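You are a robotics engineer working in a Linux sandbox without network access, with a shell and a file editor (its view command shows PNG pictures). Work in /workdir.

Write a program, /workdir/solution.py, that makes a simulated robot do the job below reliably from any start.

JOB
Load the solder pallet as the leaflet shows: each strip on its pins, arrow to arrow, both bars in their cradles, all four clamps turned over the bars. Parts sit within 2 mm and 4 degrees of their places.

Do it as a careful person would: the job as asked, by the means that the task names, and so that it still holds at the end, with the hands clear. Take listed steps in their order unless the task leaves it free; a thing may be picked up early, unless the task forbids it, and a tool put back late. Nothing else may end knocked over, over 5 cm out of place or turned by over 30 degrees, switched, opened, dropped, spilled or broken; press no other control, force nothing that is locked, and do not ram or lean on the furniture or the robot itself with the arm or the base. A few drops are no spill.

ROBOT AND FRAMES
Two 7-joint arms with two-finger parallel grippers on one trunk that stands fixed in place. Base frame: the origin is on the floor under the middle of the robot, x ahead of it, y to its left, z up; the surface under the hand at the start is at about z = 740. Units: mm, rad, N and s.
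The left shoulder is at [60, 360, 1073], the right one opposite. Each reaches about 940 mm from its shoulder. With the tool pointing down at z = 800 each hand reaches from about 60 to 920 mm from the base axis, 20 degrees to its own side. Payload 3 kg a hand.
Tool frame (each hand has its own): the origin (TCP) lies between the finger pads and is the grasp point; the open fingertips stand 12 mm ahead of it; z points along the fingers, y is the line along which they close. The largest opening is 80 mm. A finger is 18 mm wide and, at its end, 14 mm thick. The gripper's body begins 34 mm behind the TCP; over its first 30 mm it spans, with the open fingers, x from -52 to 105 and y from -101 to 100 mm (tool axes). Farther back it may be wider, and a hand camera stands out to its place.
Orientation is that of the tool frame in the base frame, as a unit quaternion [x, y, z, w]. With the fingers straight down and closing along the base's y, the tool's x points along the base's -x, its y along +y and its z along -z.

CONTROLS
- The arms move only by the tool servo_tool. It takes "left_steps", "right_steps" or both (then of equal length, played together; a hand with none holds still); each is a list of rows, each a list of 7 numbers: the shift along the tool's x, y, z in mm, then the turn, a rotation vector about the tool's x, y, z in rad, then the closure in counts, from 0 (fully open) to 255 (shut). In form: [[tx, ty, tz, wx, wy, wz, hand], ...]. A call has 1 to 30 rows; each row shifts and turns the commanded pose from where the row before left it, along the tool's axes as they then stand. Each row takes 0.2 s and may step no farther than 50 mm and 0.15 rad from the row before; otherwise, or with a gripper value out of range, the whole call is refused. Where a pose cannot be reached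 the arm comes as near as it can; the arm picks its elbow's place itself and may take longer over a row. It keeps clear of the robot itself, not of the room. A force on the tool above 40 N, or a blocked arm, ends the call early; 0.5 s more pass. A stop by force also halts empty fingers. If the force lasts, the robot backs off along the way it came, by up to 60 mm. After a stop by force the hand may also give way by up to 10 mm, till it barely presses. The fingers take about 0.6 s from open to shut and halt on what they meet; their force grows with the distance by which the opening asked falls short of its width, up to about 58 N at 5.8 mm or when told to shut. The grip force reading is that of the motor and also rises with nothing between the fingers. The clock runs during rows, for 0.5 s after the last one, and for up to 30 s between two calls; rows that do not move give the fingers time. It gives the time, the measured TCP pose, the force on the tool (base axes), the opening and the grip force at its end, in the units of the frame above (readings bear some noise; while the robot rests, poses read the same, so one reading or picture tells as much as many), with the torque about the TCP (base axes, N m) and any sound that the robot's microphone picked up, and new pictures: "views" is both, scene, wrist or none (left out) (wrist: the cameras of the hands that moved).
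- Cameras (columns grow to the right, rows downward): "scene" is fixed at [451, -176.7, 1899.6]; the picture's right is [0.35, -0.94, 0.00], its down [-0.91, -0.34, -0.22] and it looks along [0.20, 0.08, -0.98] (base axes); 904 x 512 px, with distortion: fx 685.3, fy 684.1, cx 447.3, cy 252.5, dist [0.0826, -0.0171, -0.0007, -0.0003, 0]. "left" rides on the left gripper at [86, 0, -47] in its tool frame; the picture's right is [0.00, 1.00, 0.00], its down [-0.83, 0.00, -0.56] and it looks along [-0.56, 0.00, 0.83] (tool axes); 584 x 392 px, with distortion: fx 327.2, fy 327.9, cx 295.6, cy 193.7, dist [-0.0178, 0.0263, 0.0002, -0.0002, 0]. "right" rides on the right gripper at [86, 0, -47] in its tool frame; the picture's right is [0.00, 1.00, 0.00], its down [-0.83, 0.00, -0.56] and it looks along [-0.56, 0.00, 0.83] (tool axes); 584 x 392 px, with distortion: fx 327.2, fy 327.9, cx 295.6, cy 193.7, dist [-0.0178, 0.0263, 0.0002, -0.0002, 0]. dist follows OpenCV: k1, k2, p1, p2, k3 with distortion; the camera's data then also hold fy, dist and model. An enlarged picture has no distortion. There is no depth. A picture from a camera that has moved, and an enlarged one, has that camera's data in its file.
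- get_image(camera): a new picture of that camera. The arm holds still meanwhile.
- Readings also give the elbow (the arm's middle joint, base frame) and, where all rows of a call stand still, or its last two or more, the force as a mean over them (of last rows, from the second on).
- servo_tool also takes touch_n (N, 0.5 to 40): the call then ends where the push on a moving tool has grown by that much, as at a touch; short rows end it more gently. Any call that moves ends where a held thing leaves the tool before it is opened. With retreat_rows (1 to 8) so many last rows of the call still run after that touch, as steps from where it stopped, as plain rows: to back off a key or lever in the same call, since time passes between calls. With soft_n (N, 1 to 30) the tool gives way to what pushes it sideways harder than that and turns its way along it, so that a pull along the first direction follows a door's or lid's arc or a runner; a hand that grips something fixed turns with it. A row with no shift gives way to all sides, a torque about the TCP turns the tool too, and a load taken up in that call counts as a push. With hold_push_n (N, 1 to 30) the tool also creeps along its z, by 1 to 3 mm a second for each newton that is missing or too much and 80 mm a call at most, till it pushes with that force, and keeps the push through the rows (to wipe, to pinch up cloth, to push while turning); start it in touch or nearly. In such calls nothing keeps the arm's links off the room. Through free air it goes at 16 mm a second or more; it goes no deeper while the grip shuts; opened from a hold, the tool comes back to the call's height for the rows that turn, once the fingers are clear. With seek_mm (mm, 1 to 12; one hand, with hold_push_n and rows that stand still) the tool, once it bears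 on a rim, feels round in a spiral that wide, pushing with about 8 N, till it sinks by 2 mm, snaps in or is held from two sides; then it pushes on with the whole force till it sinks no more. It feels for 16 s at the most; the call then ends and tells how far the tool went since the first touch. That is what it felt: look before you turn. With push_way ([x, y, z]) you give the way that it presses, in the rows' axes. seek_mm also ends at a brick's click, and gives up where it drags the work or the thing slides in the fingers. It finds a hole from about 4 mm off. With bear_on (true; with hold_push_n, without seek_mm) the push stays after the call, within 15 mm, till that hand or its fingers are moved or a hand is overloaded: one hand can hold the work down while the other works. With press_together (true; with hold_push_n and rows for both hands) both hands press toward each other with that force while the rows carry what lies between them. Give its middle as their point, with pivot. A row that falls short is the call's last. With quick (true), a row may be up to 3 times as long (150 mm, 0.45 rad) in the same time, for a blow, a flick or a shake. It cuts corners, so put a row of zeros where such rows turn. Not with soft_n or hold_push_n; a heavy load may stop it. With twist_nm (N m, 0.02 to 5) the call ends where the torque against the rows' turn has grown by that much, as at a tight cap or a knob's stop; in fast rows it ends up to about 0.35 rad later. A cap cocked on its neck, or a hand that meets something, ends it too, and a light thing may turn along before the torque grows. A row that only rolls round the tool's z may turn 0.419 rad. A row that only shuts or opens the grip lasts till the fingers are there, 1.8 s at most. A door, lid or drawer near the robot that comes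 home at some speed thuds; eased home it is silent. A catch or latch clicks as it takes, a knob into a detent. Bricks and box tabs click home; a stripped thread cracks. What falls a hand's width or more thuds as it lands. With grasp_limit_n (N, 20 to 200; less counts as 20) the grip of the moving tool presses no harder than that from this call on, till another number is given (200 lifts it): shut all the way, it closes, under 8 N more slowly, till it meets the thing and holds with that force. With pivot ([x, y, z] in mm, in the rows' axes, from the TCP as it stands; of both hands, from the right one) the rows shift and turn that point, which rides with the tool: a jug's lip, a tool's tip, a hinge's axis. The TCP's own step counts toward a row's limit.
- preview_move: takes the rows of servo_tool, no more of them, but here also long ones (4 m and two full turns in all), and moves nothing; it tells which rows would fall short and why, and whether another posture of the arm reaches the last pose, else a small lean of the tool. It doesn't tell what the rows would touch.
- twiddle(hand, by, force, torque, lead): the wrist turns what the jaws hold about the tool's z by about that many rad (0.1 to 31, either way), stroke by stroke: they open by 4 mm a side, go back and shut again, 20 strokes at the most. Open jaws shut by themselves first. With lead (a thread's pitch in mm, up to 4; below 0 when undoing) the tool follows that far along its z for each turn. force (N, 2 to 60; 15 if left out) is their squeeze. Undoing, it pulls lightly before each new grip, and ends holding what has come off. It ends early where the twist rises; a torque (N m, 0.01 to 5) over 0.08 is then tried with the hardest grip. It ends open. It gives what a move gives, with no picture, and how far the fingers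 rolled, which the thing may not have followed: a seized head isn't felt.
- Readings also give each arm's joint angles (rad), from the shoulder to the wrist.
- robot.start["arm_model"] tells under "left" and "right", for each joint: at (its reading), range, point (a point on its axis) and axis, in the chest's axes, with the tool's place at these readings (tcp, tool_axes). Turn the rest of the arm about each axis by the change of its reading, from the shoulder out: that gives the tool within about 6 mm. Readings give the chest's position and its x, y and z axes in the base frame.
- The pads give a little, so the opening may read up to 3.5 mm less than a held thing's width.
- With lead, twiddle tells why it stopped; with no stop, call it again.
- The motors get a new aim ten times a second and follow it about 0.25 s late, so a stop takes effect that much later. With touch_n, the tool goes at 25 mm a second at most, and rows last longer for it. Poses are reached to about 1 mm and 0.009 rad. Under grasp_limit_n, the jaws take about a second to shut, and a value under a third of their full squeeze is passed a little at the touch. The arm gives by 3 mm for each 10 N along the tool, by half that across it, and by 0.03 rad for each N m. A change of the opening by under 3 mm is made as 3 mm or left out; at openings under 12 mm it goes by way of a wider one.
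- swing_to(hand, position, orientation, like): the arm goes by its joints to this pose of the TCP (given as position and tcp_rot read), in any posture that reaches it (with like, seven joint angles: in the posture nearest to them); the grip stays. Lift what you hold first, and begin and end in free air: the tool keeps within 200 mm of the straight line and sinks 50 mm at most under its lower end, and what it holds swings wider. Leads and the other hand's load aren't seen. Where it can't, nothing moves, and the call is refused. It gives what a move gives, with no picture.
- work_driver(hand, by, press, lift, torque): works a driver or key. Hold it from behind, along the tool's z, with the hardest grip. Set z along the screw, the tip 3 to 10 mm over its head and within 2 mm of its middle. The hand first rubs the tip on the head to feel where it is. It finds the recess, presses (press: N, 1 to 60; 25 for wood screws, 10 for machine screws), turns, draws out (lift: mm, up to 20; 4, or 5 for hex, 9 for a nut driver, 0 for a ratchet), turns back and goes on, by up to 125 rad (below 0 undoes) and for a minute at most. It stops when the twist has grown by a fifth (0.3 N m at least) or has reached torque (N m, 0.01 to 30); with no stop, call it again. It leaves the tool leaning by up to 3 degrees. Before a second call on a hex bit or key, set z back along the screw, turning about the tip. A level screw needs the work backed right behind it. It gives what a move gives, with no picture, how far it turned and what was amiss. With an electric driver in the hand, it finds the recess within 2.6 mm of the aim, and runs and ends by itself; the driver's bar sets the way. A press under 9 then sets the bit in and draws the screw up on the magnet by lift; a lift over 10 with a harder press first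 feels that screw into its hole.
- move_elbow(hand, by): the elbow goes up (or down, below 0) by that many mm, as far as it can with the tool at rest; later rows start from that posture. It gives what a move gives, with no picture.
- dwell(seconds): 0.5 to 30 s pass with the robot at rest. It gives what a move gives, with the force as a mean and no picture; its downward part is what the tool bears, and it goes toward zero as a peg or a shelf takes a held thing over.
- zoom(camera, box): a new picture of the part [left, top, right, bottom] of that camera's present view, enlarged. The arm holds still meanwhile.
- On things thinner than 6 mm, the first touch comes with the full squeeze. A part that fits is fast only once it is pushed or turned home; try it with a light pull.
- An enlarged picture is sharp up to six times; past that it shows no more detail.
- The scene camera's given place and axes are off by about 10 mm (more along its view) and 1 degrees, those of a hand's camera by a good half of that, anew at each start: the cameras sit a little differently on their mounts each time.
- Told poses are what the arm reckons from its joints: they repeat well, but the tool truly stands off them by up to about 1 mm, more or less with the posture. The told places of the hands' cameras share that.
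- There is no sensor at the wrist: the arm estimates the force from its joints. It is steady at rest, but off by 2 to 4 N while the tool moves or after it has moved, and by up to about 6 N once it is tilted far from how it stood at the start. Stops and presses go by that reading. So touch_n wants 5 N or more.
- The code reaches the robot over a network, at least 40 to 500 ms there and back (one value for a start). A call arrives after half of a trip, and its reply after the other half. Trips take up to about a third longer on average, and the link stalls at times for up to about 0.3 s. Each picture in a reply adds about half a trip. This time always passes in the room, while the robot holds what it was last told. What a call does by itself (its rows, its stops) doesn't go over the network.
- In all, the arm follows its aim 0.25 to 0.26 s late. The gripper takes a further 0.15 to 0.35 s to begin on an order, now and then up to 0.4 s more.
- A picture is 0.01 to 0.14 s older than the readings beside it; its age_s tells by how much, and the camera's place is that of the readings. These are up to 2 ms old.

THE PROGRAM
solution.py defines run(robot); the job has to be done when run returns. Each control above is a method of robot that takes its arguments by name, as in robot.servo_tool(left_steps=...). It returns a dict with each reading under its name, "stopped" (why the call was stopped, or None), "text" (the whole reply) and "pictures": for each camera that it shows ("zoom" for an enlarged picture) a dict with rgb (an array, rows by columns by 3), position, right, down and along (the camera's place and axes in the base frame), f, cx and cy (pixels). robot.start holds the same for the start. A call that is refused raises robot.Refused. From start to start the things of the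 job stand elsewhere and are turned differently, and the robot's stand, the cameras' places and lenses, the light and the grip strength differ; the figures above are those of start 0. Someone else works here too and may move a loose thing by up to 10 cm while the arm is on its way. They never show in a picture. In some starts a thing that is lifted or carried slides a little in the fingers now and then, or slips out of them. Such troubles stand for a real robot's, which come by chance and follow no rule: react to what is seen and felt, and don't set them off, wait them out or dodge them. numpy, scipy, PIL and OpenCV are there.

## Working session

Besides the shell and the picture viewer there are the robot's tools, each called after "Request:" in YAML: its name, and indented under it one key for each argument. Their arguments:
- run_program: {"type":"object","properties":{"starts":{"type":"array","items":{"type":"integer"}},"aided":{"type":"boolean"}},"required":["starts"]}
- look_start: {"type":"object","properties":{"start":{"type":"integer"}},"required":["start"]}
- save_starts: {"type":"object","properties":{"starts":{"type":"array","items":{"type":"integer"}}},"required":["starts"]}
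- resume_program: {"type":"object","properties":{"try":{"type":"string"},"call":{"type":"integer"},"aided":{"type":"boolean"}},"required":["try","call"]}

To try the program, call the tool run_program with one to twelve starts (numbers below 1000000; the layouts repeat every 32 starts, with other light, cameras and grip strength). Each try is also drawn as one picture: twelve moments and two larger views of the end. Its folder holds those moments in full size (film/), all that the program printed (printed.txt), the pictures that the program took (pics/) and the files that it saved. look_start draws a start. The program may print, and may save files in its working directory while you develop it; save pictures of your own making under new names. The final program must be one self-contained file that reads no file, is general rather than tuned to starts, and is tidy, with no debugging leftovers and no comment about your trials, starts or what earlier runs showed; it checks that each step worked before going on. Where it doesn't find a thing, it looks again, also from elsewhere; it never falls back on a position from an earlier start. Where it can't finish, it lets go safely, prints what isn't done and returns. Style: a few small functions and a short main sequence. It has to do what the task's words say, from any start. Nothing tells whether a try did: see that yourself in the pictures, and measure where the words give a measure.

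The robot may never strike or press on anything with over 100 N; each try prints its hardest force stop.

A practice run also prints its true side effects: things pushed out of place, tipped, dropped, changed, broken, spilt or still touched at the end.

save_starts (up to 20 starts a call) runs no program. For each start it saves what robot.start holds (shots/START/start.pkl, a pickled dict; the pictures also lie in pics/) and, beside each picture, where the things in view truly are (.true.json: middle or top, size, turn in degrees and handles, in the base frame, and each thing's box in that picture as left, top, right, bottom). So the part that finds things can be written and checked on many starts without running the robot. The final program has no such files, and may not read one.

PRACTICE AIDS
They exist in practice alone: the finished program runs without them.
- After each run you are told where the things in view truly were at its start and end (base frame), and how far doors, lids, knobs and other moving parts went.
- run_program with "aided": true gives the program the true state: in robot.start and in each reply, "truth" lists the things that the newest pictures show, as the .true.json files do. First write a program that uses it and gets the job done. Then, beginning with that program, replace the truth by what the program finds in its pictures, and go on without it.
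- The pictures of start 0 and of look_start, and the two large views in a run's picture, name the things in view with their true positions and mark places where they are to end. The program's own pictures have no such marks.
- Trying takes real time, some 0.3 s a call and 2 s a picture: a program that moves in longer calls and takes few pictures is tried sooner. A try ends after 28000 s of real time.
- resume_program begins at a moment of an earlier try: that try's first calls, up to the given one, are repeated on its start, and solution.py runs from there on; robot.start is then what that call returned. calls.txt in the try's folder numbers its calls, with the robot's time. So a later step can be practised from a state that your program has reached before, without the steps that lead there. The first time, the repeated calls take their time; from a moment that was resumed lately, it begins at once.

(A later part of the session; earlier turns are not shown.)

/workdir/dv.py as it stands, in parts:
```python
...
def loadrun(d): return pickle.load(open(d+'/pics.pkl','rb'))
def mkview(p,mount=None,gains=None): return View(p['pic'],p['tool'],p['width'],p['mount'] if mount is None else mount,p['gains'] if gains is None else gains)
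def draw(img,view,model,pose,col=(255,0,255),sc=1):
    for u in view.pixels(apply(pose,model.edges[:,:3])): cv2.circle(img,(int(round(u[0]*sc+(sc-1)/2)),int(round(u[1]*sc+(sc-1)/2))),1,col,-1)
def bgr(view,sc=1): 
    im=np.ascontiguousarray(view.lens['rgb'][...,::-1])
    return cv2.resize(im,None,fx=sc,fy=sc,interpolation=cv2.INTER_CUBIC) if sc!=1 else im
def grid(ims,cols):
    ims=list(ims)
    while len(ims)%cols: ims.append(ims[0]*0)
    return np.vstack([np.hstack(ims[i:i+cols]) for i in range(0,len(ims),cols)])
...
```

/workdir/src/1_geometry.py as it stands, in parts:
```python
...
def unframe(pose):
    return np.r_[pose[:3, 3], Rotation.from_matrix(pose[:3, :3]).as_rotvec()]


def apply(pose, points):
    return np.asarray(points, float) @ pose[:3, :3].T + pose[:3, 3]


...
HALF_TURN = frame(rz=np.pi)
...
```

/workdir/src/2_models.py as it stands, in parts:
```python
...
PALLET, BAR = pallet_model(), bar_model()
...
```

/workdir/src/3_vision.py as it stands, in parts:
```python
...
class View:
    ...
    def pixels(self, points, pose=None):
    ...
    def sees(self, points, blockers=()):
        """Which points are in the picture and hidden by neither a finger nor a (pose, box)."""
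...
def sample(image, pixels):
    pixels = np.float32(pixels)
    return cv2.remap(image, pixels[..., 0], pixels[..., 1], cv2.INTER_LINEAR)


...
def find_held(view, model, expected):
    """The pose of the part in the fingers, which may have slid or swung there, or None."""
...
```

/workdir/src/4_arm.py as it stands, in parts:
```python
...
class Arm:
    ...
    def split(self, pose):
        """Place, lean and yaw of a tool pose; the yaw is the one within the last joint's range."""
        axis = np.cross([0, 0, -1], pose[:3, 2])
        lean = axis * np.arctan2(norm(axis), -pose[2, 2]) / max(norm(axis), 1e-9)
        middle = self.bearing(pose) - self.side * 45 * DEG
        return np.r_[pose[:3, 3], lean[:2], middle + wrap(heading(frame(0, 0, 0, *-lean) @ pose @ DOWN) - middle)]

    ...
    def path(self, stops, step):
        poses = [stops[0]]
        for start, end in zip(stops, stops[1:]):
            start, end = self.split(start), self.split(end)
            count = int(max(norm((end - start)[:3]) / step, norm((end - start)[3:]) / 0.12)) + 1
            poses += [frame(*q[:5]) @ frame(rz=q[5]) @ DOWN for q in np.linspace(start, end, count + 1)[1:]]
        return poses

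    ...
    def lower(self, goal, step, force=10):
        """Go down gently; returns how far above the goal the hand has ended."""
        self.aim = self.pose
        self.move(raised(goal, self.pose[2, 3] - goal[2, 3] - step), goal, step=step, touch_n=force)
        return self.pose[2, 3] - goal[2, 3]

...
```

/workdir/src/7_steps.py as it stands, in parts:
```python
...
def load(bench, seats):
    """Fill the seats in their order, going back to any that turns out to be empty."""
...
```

```bash
cd /workdir && sed -n '586,625p;726,765p' runs/050_start536/log.txt | cut -c1-200 | sed 's/ j \[[^]]*\]//'; cat dv.py; cat t23.py
```

```text
  <plan Carry(left bar[724.5 286.3 739.7 h125.5 t0.0] [36.0 -0.0 18.0 h180.0 t0.0] w14 c0.0 None) 0.0s
  >pick  Carry(left bar[724.5 286.3 739.7 h125.5 t0.0] [36.0 -0.0 18.0 h180.0 t0.0] w14 c0.0 None)
    .190 r [381.2 -431.5 1050.5 h0.3 t0.3] w 18.60 F [-0.8, 1.1, -0.1] t 407.90 
    .191 r [380.3 -429.9 1050.0 h-0.2 t0.3] w 18.60 F [-1.0, 0.3, -0.6] t 408.90 
    .192 l [703.7 315.2 846.7 h-54.8 t0.4] w 22.30 F [0.5, -2.5, -0.2] t 413.10 
      pic 54
    <spot_again True 2.5s
    .194 l [703.7 315.6 779.3 h-54.7 t0.2] w 22.30 F [0.1, -3.0, -0.7] t 419.40 
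    err [-0.33, 0.06, 0.39, -0.15, -0.05, 0.13]
    .195 l [703.5 316.5 757.8 h-54.7 t0.2] w 22.30 F [2.2, -1.9, -0.4] t 422.00 
    .196 l [703.4 316.2 757.6 h-54.7 t0.4] w 13.60 F [0.6, -2.5, 0.3] t 423.20 
    .197 l [703.4 315.9 782.7 h-54.7 t0.4] w 13.60 F [0.6, -0.5, -2.6] t 424.70 
  <pick True 2.5s
  >seat_part  left bar[-60.0 0.0 19.0 h90.0 t0.0]
    .198 l [655.6 -82.9 817.7 h-89.7 t0.3] w 13.60 F [-1.0, -1.3, -2.1] t 430.10 
    pic 55
      fit bar [655.7 -122.1 797.5 h90.3 t0.3] 0.85 0.82 36 4750
    <find_held [655.7 -122.1 797.5 h90.3 t0.3] 0.2s
    slide bar [-2.57, -0.02, 2.24, 0.0, -0.0, -0.0]
      fit pallet [714.8 -119.0 739.9 h-0.1 t0.0] 0.89 0.98 208 21174
      fit pallet [714.8 -119.0 739.9 h-0.1 t0.0] 0.89 0.98 208 21172
    <track_pallet [714.8 -119.0 739.9 h-0.1 t0.0] 0.1s
    >ease
    .200 l [654.2 -80.5 797.3 h-90.2 t0.3] w 13.60 F [0.4, -1.8, -1.3] t 432.40 
    err [-0.7, -0.68, -0.02, 0.22, -0.04, 0.1]
    .201 l [655.6 -80.1 792.6 h-90.2 t0.4] w 13.60 F [-0.5, -1.6, -0.7] t 433.50 
    err [-0.29, 0.72, -0.32, -0.35, 0.2, 0.1]
    .202 l [654.9 -79.0 787.6 h-89.7 t0.4] w 13.60 F [0.4, -1.6, 0.4] t 434.60 
    err [0.81, 0.02, 0.18, -0.11, -0.36, -0.39]
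    .203 l [654.7 -80.6 780.4 h-90.1 t0.7] w 13.60 F [0.4, -4.0, 3.6] t 437.20 
    <ease True
    .204 l [654.6 -80.4 780.0 h-90.0 t1.0] w 18.60 F [-0.6, -4.0, -1.6] t 439.10 
    .205 l [654.4 -80.6 828.3 h-90.0 t0.4] w 18.60 F [0.0, -1.2, -0.5] t 441.00 
  <seat_part True 0.3s
  pic 56
    fit pallet [714.7 -118.8 740.0 h-0.0 t0.0] 0.78 0.99 276 26625
    fit pallet [714.7 -118.8 740.0 h-0.0 t0.0] 0.78 0.99 276 26564
  <track_pallet [714.7 -118.8 740.0 h-0.0 t0.0] 0.1s
    fit bar [654.2 -118.3 759.1 h90.0 t0.0] 0.91 0.50 33 11577
  <is_seated True 0.0s
  <plan Carry(left bar[653.2 -114.4 750.8 h90.3 t4.7] [36.0 -0.0 18.0 h180.0 t0.0] w14 c0.0 None) 0.0s
  >pick  Carry(left bar[653.2 -114.4 750.8 h90.3 t4.7] [36.0 -0.0 18.0 h180.0 t0.0] w14 c0.0 None)
    .237 r [379.6 -430.7 1049.5 h-0.3 t0.0] w 80.00 F [-1.2, 0.5, -1.0] t 527.10 
    .238 r [379.4 -429.6 1049.9 h0.2 t0.1] w 80.00 F [-1.3, 0.4, -0.8] t 528.00 
    .239 l [650.2 -80.1 858.2 h-90.2 t5.1] w 22.00 F [1.4, -2.1, -0.4] t 533.20 
      pic 69
    <spot_again True 5.6s
    .241 l [654.2 -81.1 801.2 h-89.8 t1.2] w 22.00 F [-1.3, -1.0, -1.4] t 542.10 
    err [0.25, 0.05, -0.14, 0.11, -0.02, -0.14]
    .242 l [653.9 -82.1 778.7 h-89.8 t1.2] w 22.00 F [1.0, -1.8, -2.2] t 544.80 
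    .243 l [653.9 -82.0 778.6 h-89.8 t1.2] w 13.60 F [0.7, -1.6, -1.8] t 545.80 
    .244 l [654.6 -81.8 803.7 h-89.8 t1.3] w 13.60 F [1.4, -2.9, -0.9] t 547.20 
  <pick True 5.6s
  >seat_part  left bar[-60.0 0.0 19.0 h90.0 t0.0]
    .245 l [654.3 -85.2 816.1 h-89.6 t0.4] w 13.60 F [0.3, -1.1, 0.0] t 549.10 
    pic 70
      fit bar [654.6 -122.6 797.7 h90.4 t0.3] 0.85 0.75 33 4692
    <find_held [654.6 -122.6 798.6 h90.4 t0.3] 0.2s
    slide bar [-2.08, -0.0, 0.0, 0.0, 0.0, 0.0]
      fit pallet [714.7 -119.0 740.2 h-0.0 t0.0] 0.92 0.96 198 22535
      fit pallet [714.7 -119.0 740.2 h-0.0 t0.0] 0.91 0.96 198 22565
    <track_pallet [714.7 -119.0 740.2 h-0.0 t0.0] 0.1s
    >ease
    .247 l [654.8 -81.8 795.1 h-90.0 t0.3] w 13.60 F [0.2, -1.0, -2.6] t 551.30 
    err [-0.19, 0.06, -0.27, 0.07, 0.27, -0.02]
    .248 l [654.0 -81.1 789.5 h-90.0 t0.3] w 13.60 F [0.0, -1.4, -0.2] t 552.30 
    err [0.51, -0.74, 0.33, -0.1, -0.22, -0.02]
    .249 l [655.7 -81.8 785.8 h-90.0 t0.3] w 13.60 F [1.3, -0.9, -2.4] t 553.40 
    err [-0.19, 0.96, -0.47, -0.1, -0.22, -0.02]
    .250 l [654.3 -81.6 778.7 h-89.9 t0.8] w 13.60 F [-0.4, -1.2, 4.3] t 556.20 
    <ease True
    .251 l [654.2 -81.6 778.7 h-89.9 t0.8] w 18.60 F [1.3, -2.3, -1.4] t 558.20 
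    .252 l [654.1 -81.6 825.6 h-89.8 t0.3] w 18.60 F [0.5, -1.1, 0.8] t 560.00 
  <seat_part True 0.3s
  pic 71
    fit pallet [714.7 -118.7 740.3 h-0.0 t0.0] 0.77 0.99 277 31559
    fit pallet [714.7 -118.7 740.3 h-0.0 t0.0] 0.77 0.99 277 31566
  <track_pallet [714.7 -118.7 740.3 h-0.0 t0.0] 0.1s
    fit bar [654.1 -118.0 759.3 h90.1 t0.0] 0.92 0.50 33 13605
  <is_seated True 0.0s
import pickle,sys,numpy as np,cv2,importlib.util,glob
src=''.join(open(f).read() for f in sorted(glob.glob('/workdir/src/[1-8]_*.py')))
exec(compile(src,'sol','exec'))
def loadrun(d): return pickle.load(open(d+'/pics.pkl','rb'))
def mkview(p,mount=None,gains=None): return View(p['pic'],p['tool'],p['width'],p['mount'] if mount is None else mount,p['gains'] if gains is None else gains)
def draw(img,view,model,pose,col=(255,0,255),sc=1):
    for u in view.pixels(apply(pose,model.edges[:,:3])): cv2.circle(img,(int(round(u[0]*sc+(sc-1)/2)),int(round(u[1]*sc+(sc-1)/2))),1,col,-1)
def bgr(view,sc=1): 
    im=np.ascontiguousarray(view.lens['rgb'][...,::-1])
    return cv2.resize(im,None,fx=sc,fy=sc,interpolation=cv2.INTER_CUBIC) if sc!=1 else im
def grid(ims,cols):
    ims=list(ims)
    while len(ims)%cols: ims.append(ims[0]*0)
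    return np.vstack([np.hstack(ims[i:i+cols]) for i in range(0,len(ims),cols)])
MODELS={m.name:m for m in (BAR,BLUE_STRIP,GREEN_STRIP)}
from dv import *
ims=[]
for a in sys.argv[1:]:
    run,idx=a.split(':'); R=loadrun('runs/'+run)
    for i in map(int,idx.split(',')):
        p=R['pics'][i]; im=bgr(mkview(p),1.3); cv2.putText(im,'%s %d'%(run,i),(4,14),0,0.5,(0,255,255),1); ims.append(im)
cv2.imwrite('pics/t6.png',grid(ims,2))
```

```bash
cd /workdir && cat > t46.py <<'EOF'
from dv import *
ims=[]
for a in sys.argv[1:]:
    run,idx=a.split(':'); R=loadrun('runs/'+run)
    for i in map(int,idx.split(',')):
        p=R['pics'][i]; v=mkview(p); exp=p['tool']@inv(p['grasp'])
        raw=bgr(v,1.2); 
        far=max((1,-1),key=lambda s:v.sees(apply(exp,[[s*106,0,2]]))[0])
        c=v.pixels(apply(exp,[[far*90,0,8]]))[0]
        sc=5; big=bgr(v,sc); ov=big.copy(); draw(ov,v,BAR,exp,sc=sc)
        x0=int(np.clip(c[0]-40,0,584-80))*sc; y0=int(np.clip(c[1]-47,0,392-94))*sc
        ims.append(np.hstack([raw,big[y0:y0+470,x0:x0+400],ov[y0:y0+470,x0:x0+400]]))
cv2.imwrite('pics/t6.png',np.vstack(ims))
EOF
python t46.py 050_start536:55,70,51
```

```text
(no output)
```

View /workdir/pics/t6.png

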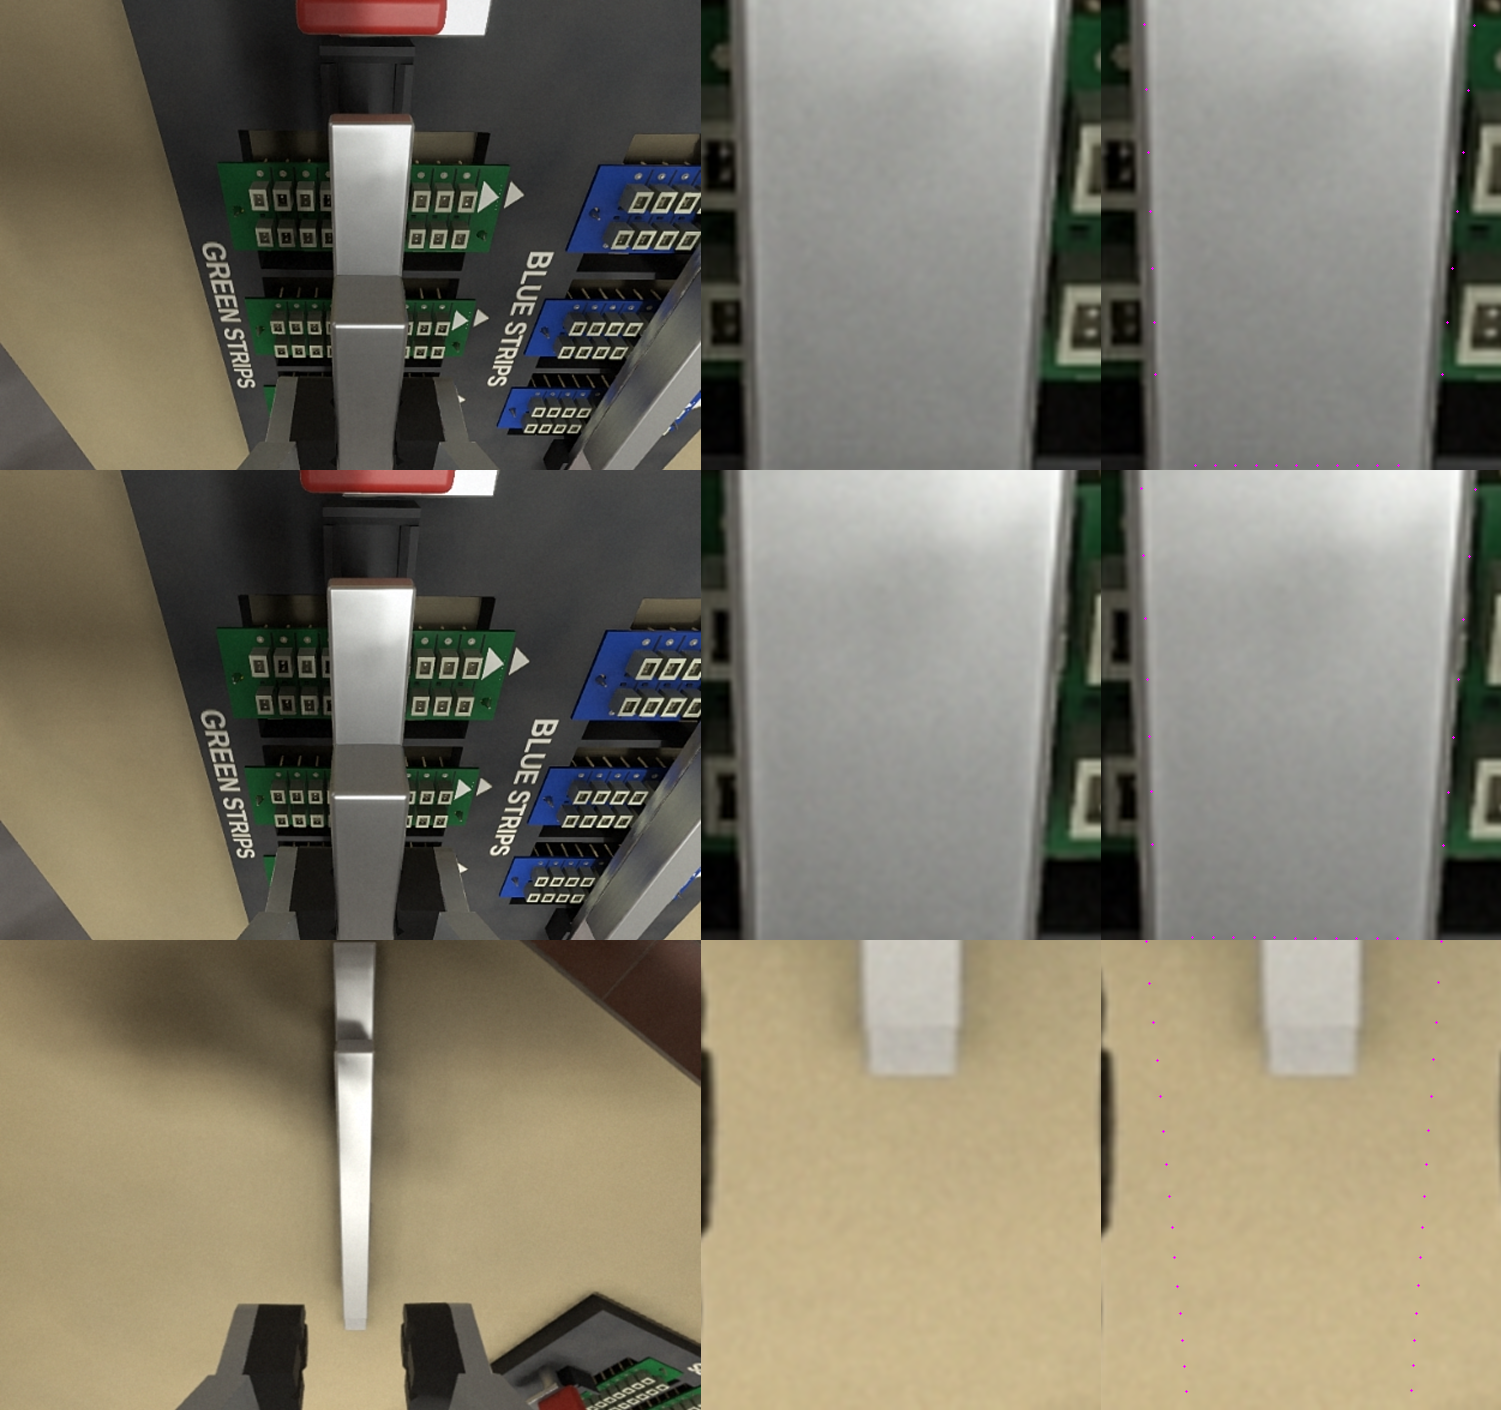

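```bash
cd /workdir && cat > t46.py <<'EOF'
from dv import *
ims=[]
for a in sys.argv[1:]:
    run,idx=a.split(':'); R=loadrun('runs/'+run)
    for i in map(int,idx.split(',')):
        p=R['pics'][i]; v=mkview(p); exp=p['tool']@inv(p['grasp']); f=find_held(v,BAR,exp)
        far=max((1,-1),key=lambda s:v.sees(apply(exp,[[s*106,0,2]]))[0])
        print(run,i,p['tag'],unframe(inv(exp)@f).round(2) if f is not None else None, 'cam',apply(inv(exp),v.pose[:3,3]).round(1))
        sc=6; big=bgr(v,sc); ov=big.copy(); draw(ov,v,BAR,exp,sc=sc); 
        if f is not None: draw(ov,v,BAR,f,col=(0,255,255),sc=sc)
        row=[]
        for pt in ([far*106,0,2],[far*75,0,12]):
            c=v.pixels(apply(exp,[pt]))[0]
            x0=int(np.clip(c[0]-45,0,584-90))*sc; y0=int(np.clip(c[1]-35,0,392-70))*sc
            im=big[y0:y0+420,x0:x0+540].copy(); im[:,270:]=ov[y0:y0+420,x0+270:x0+540]; row.append(im)
        ims.append(np.hstack(row))
cv2.imwrite('pics/t6.png',np.vstack(ims))
EOF
grep -n "pic 5[0-4]" -A1 runs/050_start536/log.txt | cut -c1-120; python t46.py 050_start536:55,70,52
```

```text
533:    pic 50
534-      fit pallet [714.5 -119.8 739.6 h0.3 t0.0] 0.97 0.98 359 30137
--
551:      pic 51
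552-    <spot_again True 2.2s
--
561:    pic 52
562-      fit bar [773.6 -119.2 799.0 h90.2 t0.6] 0.86 0.93 41 2854
--
580:  pic 53
581-    fit pallet [714.2 -120.6 739.9 h0.3 t0.1] 0.79 0.99 360 31857
--
591:      pic 54
592-    <spot_again True 2.5s
050_start536 55 un_module_as_main/_run_code/load/carry_on/carry_on/seat_part [-2.57  0.02 -2.24 -0.   -0.   -0.  ] cam [127.    3.2  67. ]
050_start536 70 un_module_as_main/_run_code/load/carry_on/carry_on/seat_part [-2.08  0.   -0.    0.    0.    0.  ] cam [126.    3.   66.6]
050_start536 52 un_module_as_main/_run_code/load/carry_on/carry_on/seat_part [-0.    0.53  0.   -0.   -0.    0.  ] cam [-116.6    1.1   61.9]
```

View /workdir/pics/t6.png

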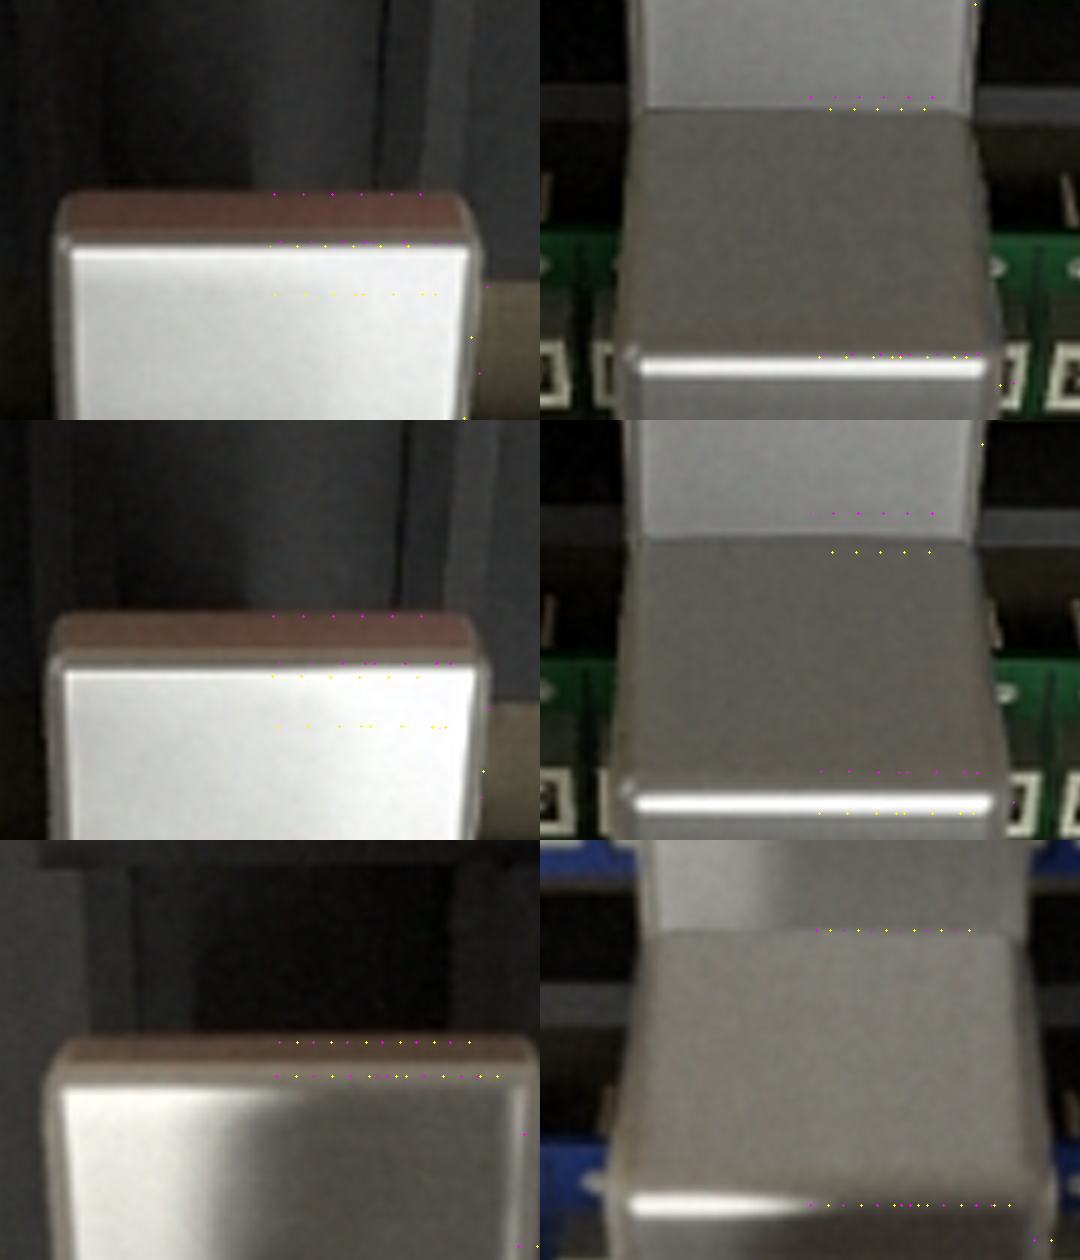

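```bash
cd /workdir && cat > t47.py <<'EOF'
from dv import *
import os
D=[]
for d in sorted(glob.glob('runs/*/pics.pkl')):
    d=os.path.dirname(d)
    if int(d[5:8])<12: continue
    try: R=loadrun(d)
    except Exception as e: continue
    for i,p in enumerate(R['pics']):
        if p.get('held')=='bar' and not p.get('over') and p.get('grasp') is not None and ('seat_part' in p['tag'][-12:] or 'put_down' in p['tag'][-12:]) and 'dist' in p['pic']:
            q=dict(p); q['run']=d[5:]; q['i']=i; D.append(q)
pickle.dump(D,open('/tmp/held.pkl','wb'))
print(len(D),sum(bool(p.get('truth')) for p in D),len({p['run'] for p in D}))
print([t for t in [p for p in D if p.get('truth')][-1]['truth'] if 'bar' in str(t).lower()][:2])
EOF
time python t47.py; du -sh /tmp/held.pkl
```

```text
358 73 63
[{'name': 'hold-down bar', 'centre': [655.0, -121.0, 810.0], 'size': [212.0, 14.0, 19.0], 'yaw': 90.0, 'tilt': 0, 'foot_top_z': [800.0, 821.0]}, {'name': 'hold-down bar', 'centre': [775.0, -120.0, 769.0], 'size': [212.0, 14.0, 19.0], 'yaw': 90.0, 'tilt': 0, 'foot_top_z': [759.0, 778.0]}]
236M	/tmp/held.pkl
real	0m3.509s
user	0m0.714s
sys	0m2.488s
```

```bash
cd /workdir && cat > t48.py <<'EOF'
from dv import *
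D=pickle.load(open('/tmp/held.pkl','rb'))
out=[]
for k,p in enumerate(D):
    v=mkview(p); exp=p['tool']@inv(p['grasp']); f=find_held(v,BAR,exp)
    far=max((1,-1),key=lambda s:v.sees(apply(exp,[[s*106,0,2]]))[0]+0.1*s*np.sign(apply(inv(exp),v.pose[:3,3])[0]))
    s=None if f is None else unframe(inv(exp)@f)[:3]*[far,1,1]
    t=None
    for b in p.get('truth') or []:
        if 'bar' in b['name'] and norm(np.array(b['centre'])[:2]-exp[:2,3])<15: t=(apply(inv(exp),b['centre'])-[0,0,9.5])*[far,1,1]
    out.append(s)
    if s is None or abs(s[0])+abs(s[2])>0.1 or (t is not None and max(abs(t[0]),abs(t[2]))>1.6): print(k,p['run'],p['i'],p['tag'][-9:],'camx %.0f'%abs(apply(inv(exp),v.pose[:3,3])[0]),None if s is None else s.round(1),None if t is None else t.round(1))
pickle.dump(out,open(sys.argv[1],'wb'))
EOF
time python t48.py /tmp/old.pkl
```

```text
0 014_start13 67 seat_part camx 110 [-1.7  0.6 -2.2] None
9 014_start13 78 seat_part camx 117 [ 6.3 -0.1 -2.7] None
10 014_start13 79 /put_down camx 109 [-8.5 -0.1  0. ] None
20 014_start13 105 seat_part camx 110 [ 5.3  0.8 -0. ] None
26 014_start30 51 seat_part camx 111 [6.8 0.2 0. ] None
29 014_start30 56 seat_part camx 111 [-6.5 -0.2  0. ] None
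30 014_start30 57 /put_down camx 111 [-6.5 -0.1  0. ] None
31 014_start30 66 seat_part camx 110 [ 4.2 -0.1  0. ] None
36 015_start84 56 seat_part camx 128 [-3.   0.1 -3.1] None
37 016_start100 74 seat_part camx 126 [-0.   0.6 -1.7] None
39 016_start100 76 seat_part camx 125 [-2.1  0.7 -2.3] None
41 016_start100 80 seat_part camx 121 [-2.2  0.  -2.4] None
43 016_start102 83 seat_part camx 120 [-0.  -0.  -1.6] None
51 016_start107 59 seat_part camx 124 [-2.5 -0.2 -3.1] None
56 016_start113 74 seat_part camx 148 [-3.5  0.  -3.1] None
58 016_start113 76 seat_part camx 147 [-3.8 -0.  -3.3] None
62 016_start123 73 seat_part camx 121 [ 5.4 -0.2 -7.2] None
64 016_start99 69 seat_part camx 138 [ 0.  -0.1 -1.6] None
65 016_start99 70 seat_part camx 138 [-0.   0.  -1.7] None
66 016_start99 71 seat_part camx 138 [-1.5 -0.5 -0. ] None
67 016_start99 72 seat_part camx 138 [-5.7  0.2 -4. ] None
69 016_start99 74 seat_part camx 138 [-5.2 -0.1 -3.6] None
70 016_start99 75 /put_down camx 122 None None
72 016_start99 85 seat_part camx 138 [-8.9  0.5 -5.8] None
73 016_start99 86 seat_part camx 120 None None
75 016_start99 88 seat_part camx 137 [-6.3  0.9  0. ] None
76 016_start99 89 seat_part camx 121 [-6.6  0.5  0. ] None
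77 016_start99 90 seat_part camx 134 [-3.   0.1  0. ] None
78 016_start99 91 seat_part camx 137 [-5.8  0.  -0. ] None
81 016_start99 102 seat_part camx 138 [-5.4  0.6  0. ] None
85 016_start99 106 seat_part camx 138 [-5.4 -0.5 -3.5] None
86 016_start99 107 seat_part camx 137 [-1.7 -0.   0. ] None
87 016_start99 108 /put_down camx 140 [ 1.6 -0.   0. ] None
89 016_start99 150 seat_part camx 138 [-5.4  0.1  0. ] None
90 016_start99 151 seat_part camx 121 [-5.2  0.2 -5.6] None
92 016_start99 153 seat_part camx 137 [-5.4  0.7  0. ] None
94 016_start99 155 seat_part camx 137 [-5.8  0.2  0. ] None
96 016_start99 157 seat_part camx 138 [-5.4  0.4  0. ] None
97 016_start99 158 /put_down camx 121 None None
98 016_start99 167 seat_part camx 137 None None
100 016_start99 177 seat_part camx 137 [-5.9  0.2 -0. ] None
101 016_start99 178 seat_part camx 121 [-7.8 -0.3 -2.1] None
103 016_start99 180 seat_part camx 138 [-5.7  0.4  0. ] None
104 016_start99 181 seat_part camx 120 [-2.9 -0.2 -3. ] None
106 016_start99 183 seat_part camx 138 [-6.5  0.6  0. ] None
107 016_start99 184 /put_down camx 122 None None
109 016_start99 194 seat_part camx 127 [-1.8  0.7  0. ] None
111 016_start99 196 seat_part camx 128 [-1.6 -0.1  0. ] None
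118 019_start128 54 seat_part camx 131 [-2.3 -0.1 -2.9] None
121 019_start129 71 seat_part camx 114 [-5.8 -0.4 -2.1] None
125 019_start133 63 seat_part camx 129 [-3.1 -0.  -3.1] None
127 019_start135 53 seat_part camx 125 [-0.   0.  -1.9] None
128 019_start135 54 seat_part camx 125 [ 0.  -0.3 -2. ] None
129 019_start135 55 seat_part camx 124 [-1.5  0.  -1.9] None
130 019_start135 56 seat_part camx 112 None None
131 019_start135 57 /put_down camx 124 [-0.  -0.4 -3.1] None
137 019_start135 73 /put_down camx 127 [-1.6  0.  -2. ] None
146 021_start142 60 seat_part camx 123 None None
148 025_start15 111 seat_part camx 124 None None
149 025_start16 114 seat_part camx 115 None None
151 025_start16 129 seat_part camx 116 [-0.   0.3  1.6] None
157 028_start19 9 /put_down camx 151 [ 0.  -0.3  1.7] None
162 030_start19 9 /put_down camx 152 [-3.3 -0.1  0. ] None
163 030_start19 18 seat_part camx 118 [-2.  -0.1 -1.9] None
164 031_start19 9 /put_down camx 141 [ 0.  -0.2 -2.8] None
167 032_start19 9 /put_down camx 141 [-4.6 -0.8  0. ] None
168 032_start19 18 seat_part camx 117 [-0.   0.1 -1.5] None
172 033_start152 60 seat_part camx 129 [-4.7 -0.2  0. ] None
173 033_start152 61 seat_part camx 133 [ 4.5 -0.   0. ] None
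176 033_start153 52 seat_part camx 121 [-1.6  0.4  0. ] None
183 033_start154 53 seat_part camx 116 None None
194 034_start153 51 seat_part camx 121 [-1.5  0.2  0. ] None
204 036_start151 110 seat_part camx 130 None None
206 036_start151 122 seat_part camx 118 None None
208 036_start154 116 seat_part camx 121 None None
209 036_start154 125 seat_part camx 121 [ 0.   0.  -1.6] None
210 036_start154 136 seat_part camx 116 None None
212 036_start156 123 seat_part camx 119 None None
214 036_start156 135 seat_part camx 119 None None
218 038_start161 104 seat_part camx 118 [-5.   0.2 -5.3] None
220 038_start161 117 seat_part camx 120 None None
222 038_start163 109 seat_part camx 151 [-7.4  0.2  0. ] None
223 038_start163 119 /put_down camx 144 [-0.   1.   1.8] None
225 038_start163 131 seat_part camx 121 None None
226 038_start163 142 seat_part camx 121 [-3.   0.4  0. ] None
229 038_start163 145 seat_part camx 124 [ 0.   0.2 -2.5] None
230 038_start165 111 seat_part camx 116 [-5.6 -0.5 -4. ] None
233 038_start165 133 seat_part camx 115 None None
235 038_start167 119 seat_part camx 118 None None
237 038_start167 135 seat_part camx 127 None None
238 038_start167 144 seat_part camx 128 [-1.9  0.3 -2.9] None
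239 038_start170 136 seat_part camx 117 [-6.8  0.5  0. ] None
241 038_start170 165 seat_part camx 118 [0.  0.3 2.9] None
242 038_start170 166 seat_part camx 118 [-0. -0. -4.] None
243 038_start170 169 seat_part camx 118 None None
244 038_start170 182 seat_part camx 118 None None
245 038_start170 194 seat_part camx 117 [4.1 0.1 0. ] None
248 038_start170 197 seat_part camx 113 [-0.  -0.1 -2.3] None
251 040_start164 117 seat_part camx 113 None None
253 040_start164 130 seat_part camx 113 [-7.1  0.1 -3.2] None
255 040_start166 113 seat_part camx 126 None None
257 040_start168 122 seat_part camx 125 [-7.1  0.3 -4.6] None
259 040_start168 135 seat_part camx 126 [-8.5  0.1 -5.1] None
261 040_start171 104 seat_part camx 115 None None
262 040_start177 113 seat_part camx 124 [-8.   0.1 -5. ] None
264 040_start177 126 seat_part camx 145 [-8.8 -0.4 -1.8] None
269 042_start171 10 /put_down camx 115 [-2.  -0.8 -4.1] None
274 043_start174 60 seat_part camx 119 [-0.  -0.2 -1.8] None
276 044_start156 68 /put_down camx 139 [ 0.  -0.  -1.5] None
279 044_start18 82 /put_down camx 144 [ 1.6 -0.   0. ] None
286 050_start527 61 seat_part camx 127 [0.  0.1 0. ] [ 1.7 -0.2 -0. ]
287 050_start527 62 seat_part camx 127 [-0.  -0.4  0. ] [ 1.7 -0.7  0.7]
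288 050_start527 63 seat_part camx 127 [-0.   0.1  0. ] [1.6 0.2 1.5]
293 050_start527 83 seat_part camx 122 [-0.   0.1 -6.7] [ 1.8 -0.8  2.8]
294 050_start527 84 seat_part camx 122 [-3.   0.9 -9.5] [ 1.7 -1.   9.7]
295 050_start527 85 seat_part camx 125 [-0.  -0.1  0. ] [ 4.3 -1.7 19.2]
296 050_start527 90 seat_part camx 127 [-2.3 -0.   0. ] [1.2 0.1 1.7]
297 050_start527 91 seat_part camx 129 [0.  0.1 0. ] [4.2 0.3 2.1]
298 050_start527 92 seat_part camx 129 [ 3.  -0.1  1.8] [4.  0.2 1. ]
301 050_start527 95 /put_down camx 126 [-3.7 -0.4  0. ] [ 1.1 -0.3 -0.7]
302 050_start527 99 seat_part camx 128 [-0.  -0.5  0. ] [ 1.8 -0.6  1.2]
303 050_start527 114 seat_part camx 141 [-5.   0.6 -9.1] [ 2.3 -1.3  1. ]
304 050_start527 115 seat_part camx 146 [ 6.5 -1.1 10.9] [ 6.7 -1.  10.9]
306 050_start527 131 seat_part camx 133 [-1.9  0.1 -4.9] [ 2.2 -0.7  3.9]
308 050_start527 163 seat_part camx 123 [-0.  -0.4  0. ] [ 1.7 -0.9  3.5]
309 050_start527 164 seat_part camx 123 [-0.  -0.1  2.6] [ 1.7 -0.1  3.8]
311 050_start527 166 seat_part camx 122 [0. 0. 0.] [1.8 0.1 2.1]
312 050_start527 167 seat_part camx 123 [-0.   0.2  0. ] [ 2.1 -0.3  1.6]
313 050_start527 168 /put_down camx 122 [-0.  -0.2 -0. ] [0.7 0.1 2.3]
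314 050_start533 76 seat_part camx 127 [0.  0.1 0. ] [ 0.3  0.6 -1.9]
318 050_start533 87 seat_part camx 122 [-0.   0.5  2. ] [1.6 0.4 2.3]
319 050_start533 92 seat_part camx 119 [ 0.  -0.2  0. ] [0.9 0.1 1.8]
320 050_start533 97 seat_part camx 127 [-1.5 -0.   0. ] [1.3 0.2 2.7]
321 050_start533 98 seat_part camx 129 [0.  0.2 0. ] [ 2.5 -0.2  3.3]
322 050_start533 99 seat_part camx 128 [0.  0.1 0. ] [ 2.4 -0.2  2.8]
323 050_start533 100 seat_part camx 129 [-0.  0.  0.] [ 3.1 -0.1  2.6]
324 050_start533 101 seat_part camx 128 [-0. -0.  0.] [ 2.9 -0.6  2.4]
326 050_start533 107 seat_part camx 141 [-3.4  0.3 -0. ] [1.4 0.2 0.4]
327 050_start533 108 seat_part camx 145 [-0.  -0.1 -1.6] [ 4.  -0.7  0.6]
328 050_start533 113 seat_part camx 143 [-0.  -0.3  1.7] [ 1.  -0.2  1.2]
329 050_start533 118 seat_part camx 141 None [  8.    1.7 -38.4]
330 050_start533 122 seat_part camx 131 [ 0.  -0.1  2.3] [0.7 0.6 1.5]
336 050_start533 132 seat_part camx 133 [-2.1  0.1  0. ] [ 0.8 -0.2  0.5]
337 050_start533 133 seat_part camx 135 [-0.   0.5  0. ] [3.6 0.5 0.2]
338 050_start533 134 seat_part camx 135 [-0. -0.  0.] [ 2.8 -0.1 -0.3]
339 050_start533 135 seat_part camx 135 [ 2.5 -0.4  0. ] [3.  0.2 0.4]
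340 050_start533 140 seat_part camx 108 [ 0. -0.  0.] [ 2.1 -0.3  1.6]
341 050_start533 145 seat_part camx 118 [ 0.  -0.3  1.7] [ 1.5 -0.1  1.5]
343 050_start533 151 seat_part camx 112 [ 6.5 -0.1 -2.1] [ 0.7  0.4 -0. ]
344 050_start533 152 seat_part camx 105 [-6.1 -0.1  0. ] [-6.   0.4  1.6]
345 050_start533 153 seat_part camx 111 [6. 0. 0.] [0.5 0.5 2.3]
346 050_start533 154 seat_part camx 105 [-6.1  0.   0. ] [-6.1  0.6  2.2]
347 050_start533 155 /put_down camx 112 [0.  0.2 2.8] [ 1.1  0.1 -1.8]
348 050_start533 159 seat_part camx 132 [-1.6 -0.4  0. ] [1.1 0.2 2.3]
349 050_start533 160 seat_part camx 134 [ 0. -0.  0.] [2.2 1.  2. ]
350 050_start533 161 seat_part camx 134 [-0.   0.2 -0. ] [2.2 0.7 2.5]
351 050_start533 162 seat_part camx 134 [-0.   0.2  0. ] [2.3 0.7 2. ]
352 050_start533 163 seat_part camx 134 [-0.  -0.4  0. ] [2.3 0.4 2. ]
353 050_start533 164 /put_down camx 134 [-0.   0.4 -0. ] [2.6 0.8 2.4]
355 050_start536 55 seat_part camx 127 [-2.6  0.  -2.2] [-0.6 -0.2  0.8]
356 050_start536 70 seat_part camx 126 [-2.1  0.  -0. ] [-0.5 -0.4  1.9]
357 050_start536 85 seat_part camx 127 [-1.8  0.1  0. ] [ 0.1 -0.4  1.5]
real	1m13.017s
user	1m12.870s
sys	0m0.300s
```

```bash
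cd /workdir && cat > t49.py <<'EOF'
from dv import *
D=pickle.load(open('/tmp/held.pkl','rb'))
def strip(p):
    v=mkview(p); exp=p['tool']@inv(p['grasp'])
    far=np.sign(apply(inv(exp),v.pose[:3,3])[0]); e=exp@(HALF_TURN if far<0 else np.eye(4))
    def band(pts):
        g=pts[:,None]+np.linspace(-9,9,44)[:,None]*[0,1,0]
        return sample(np.float32(p['pic']['rgb']),v.pixels(apply(e,g)))
    t=np.linspace(0,1,20)[:,None]
    A=np.r_[[[x,0,0] for x in np.arange(112,106,-0.15)],[106,0,0]+t*[0,0,4.9],[[x,0,4.9] for x in np.arange(106,100,-0.15)]]
    t=np.linspace(0,1,60)[:,None]
    B=np.r_[[[x,0,4.9] for x in np.arange(81,75,-0.2)],[75,0,4.9]+t*[0,0,14],[[x,0,18.9] for x in np.arange(75,69,-0.2)]]
    a,b=band(A),band(B)
    for im,rows in((a,(40,60)),(b,(30,90))):
        for r in rows: im[r,:5]=(255,0,255)
    return np.uint8(np.vstack([a,a[:3]*0+255,b]))[...,::-1].copy()
seen={};ims=[]
for k,p in enumerate(D):
    if int(p['run'][:3])<19 or 'put_down' in p['tag'][-9:]: continue
    seen[p['run']]=seen.get(p['run'],0)+1
    if seen[p['run']]>3: continue
    im=strip(p); cv2.putText(im,str(k),(2,10),0,0.4,(0,255,255),1); ims.append(np.pad(im,((0,4),(0,2),(0,0))))
print(len(ims))
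cv2.imwrite('pics/t6.png',cv2.resize(grid(ims,28),None,fx=1.4,fy=1.4))
EOF
python t49.py
```

```text
126
```

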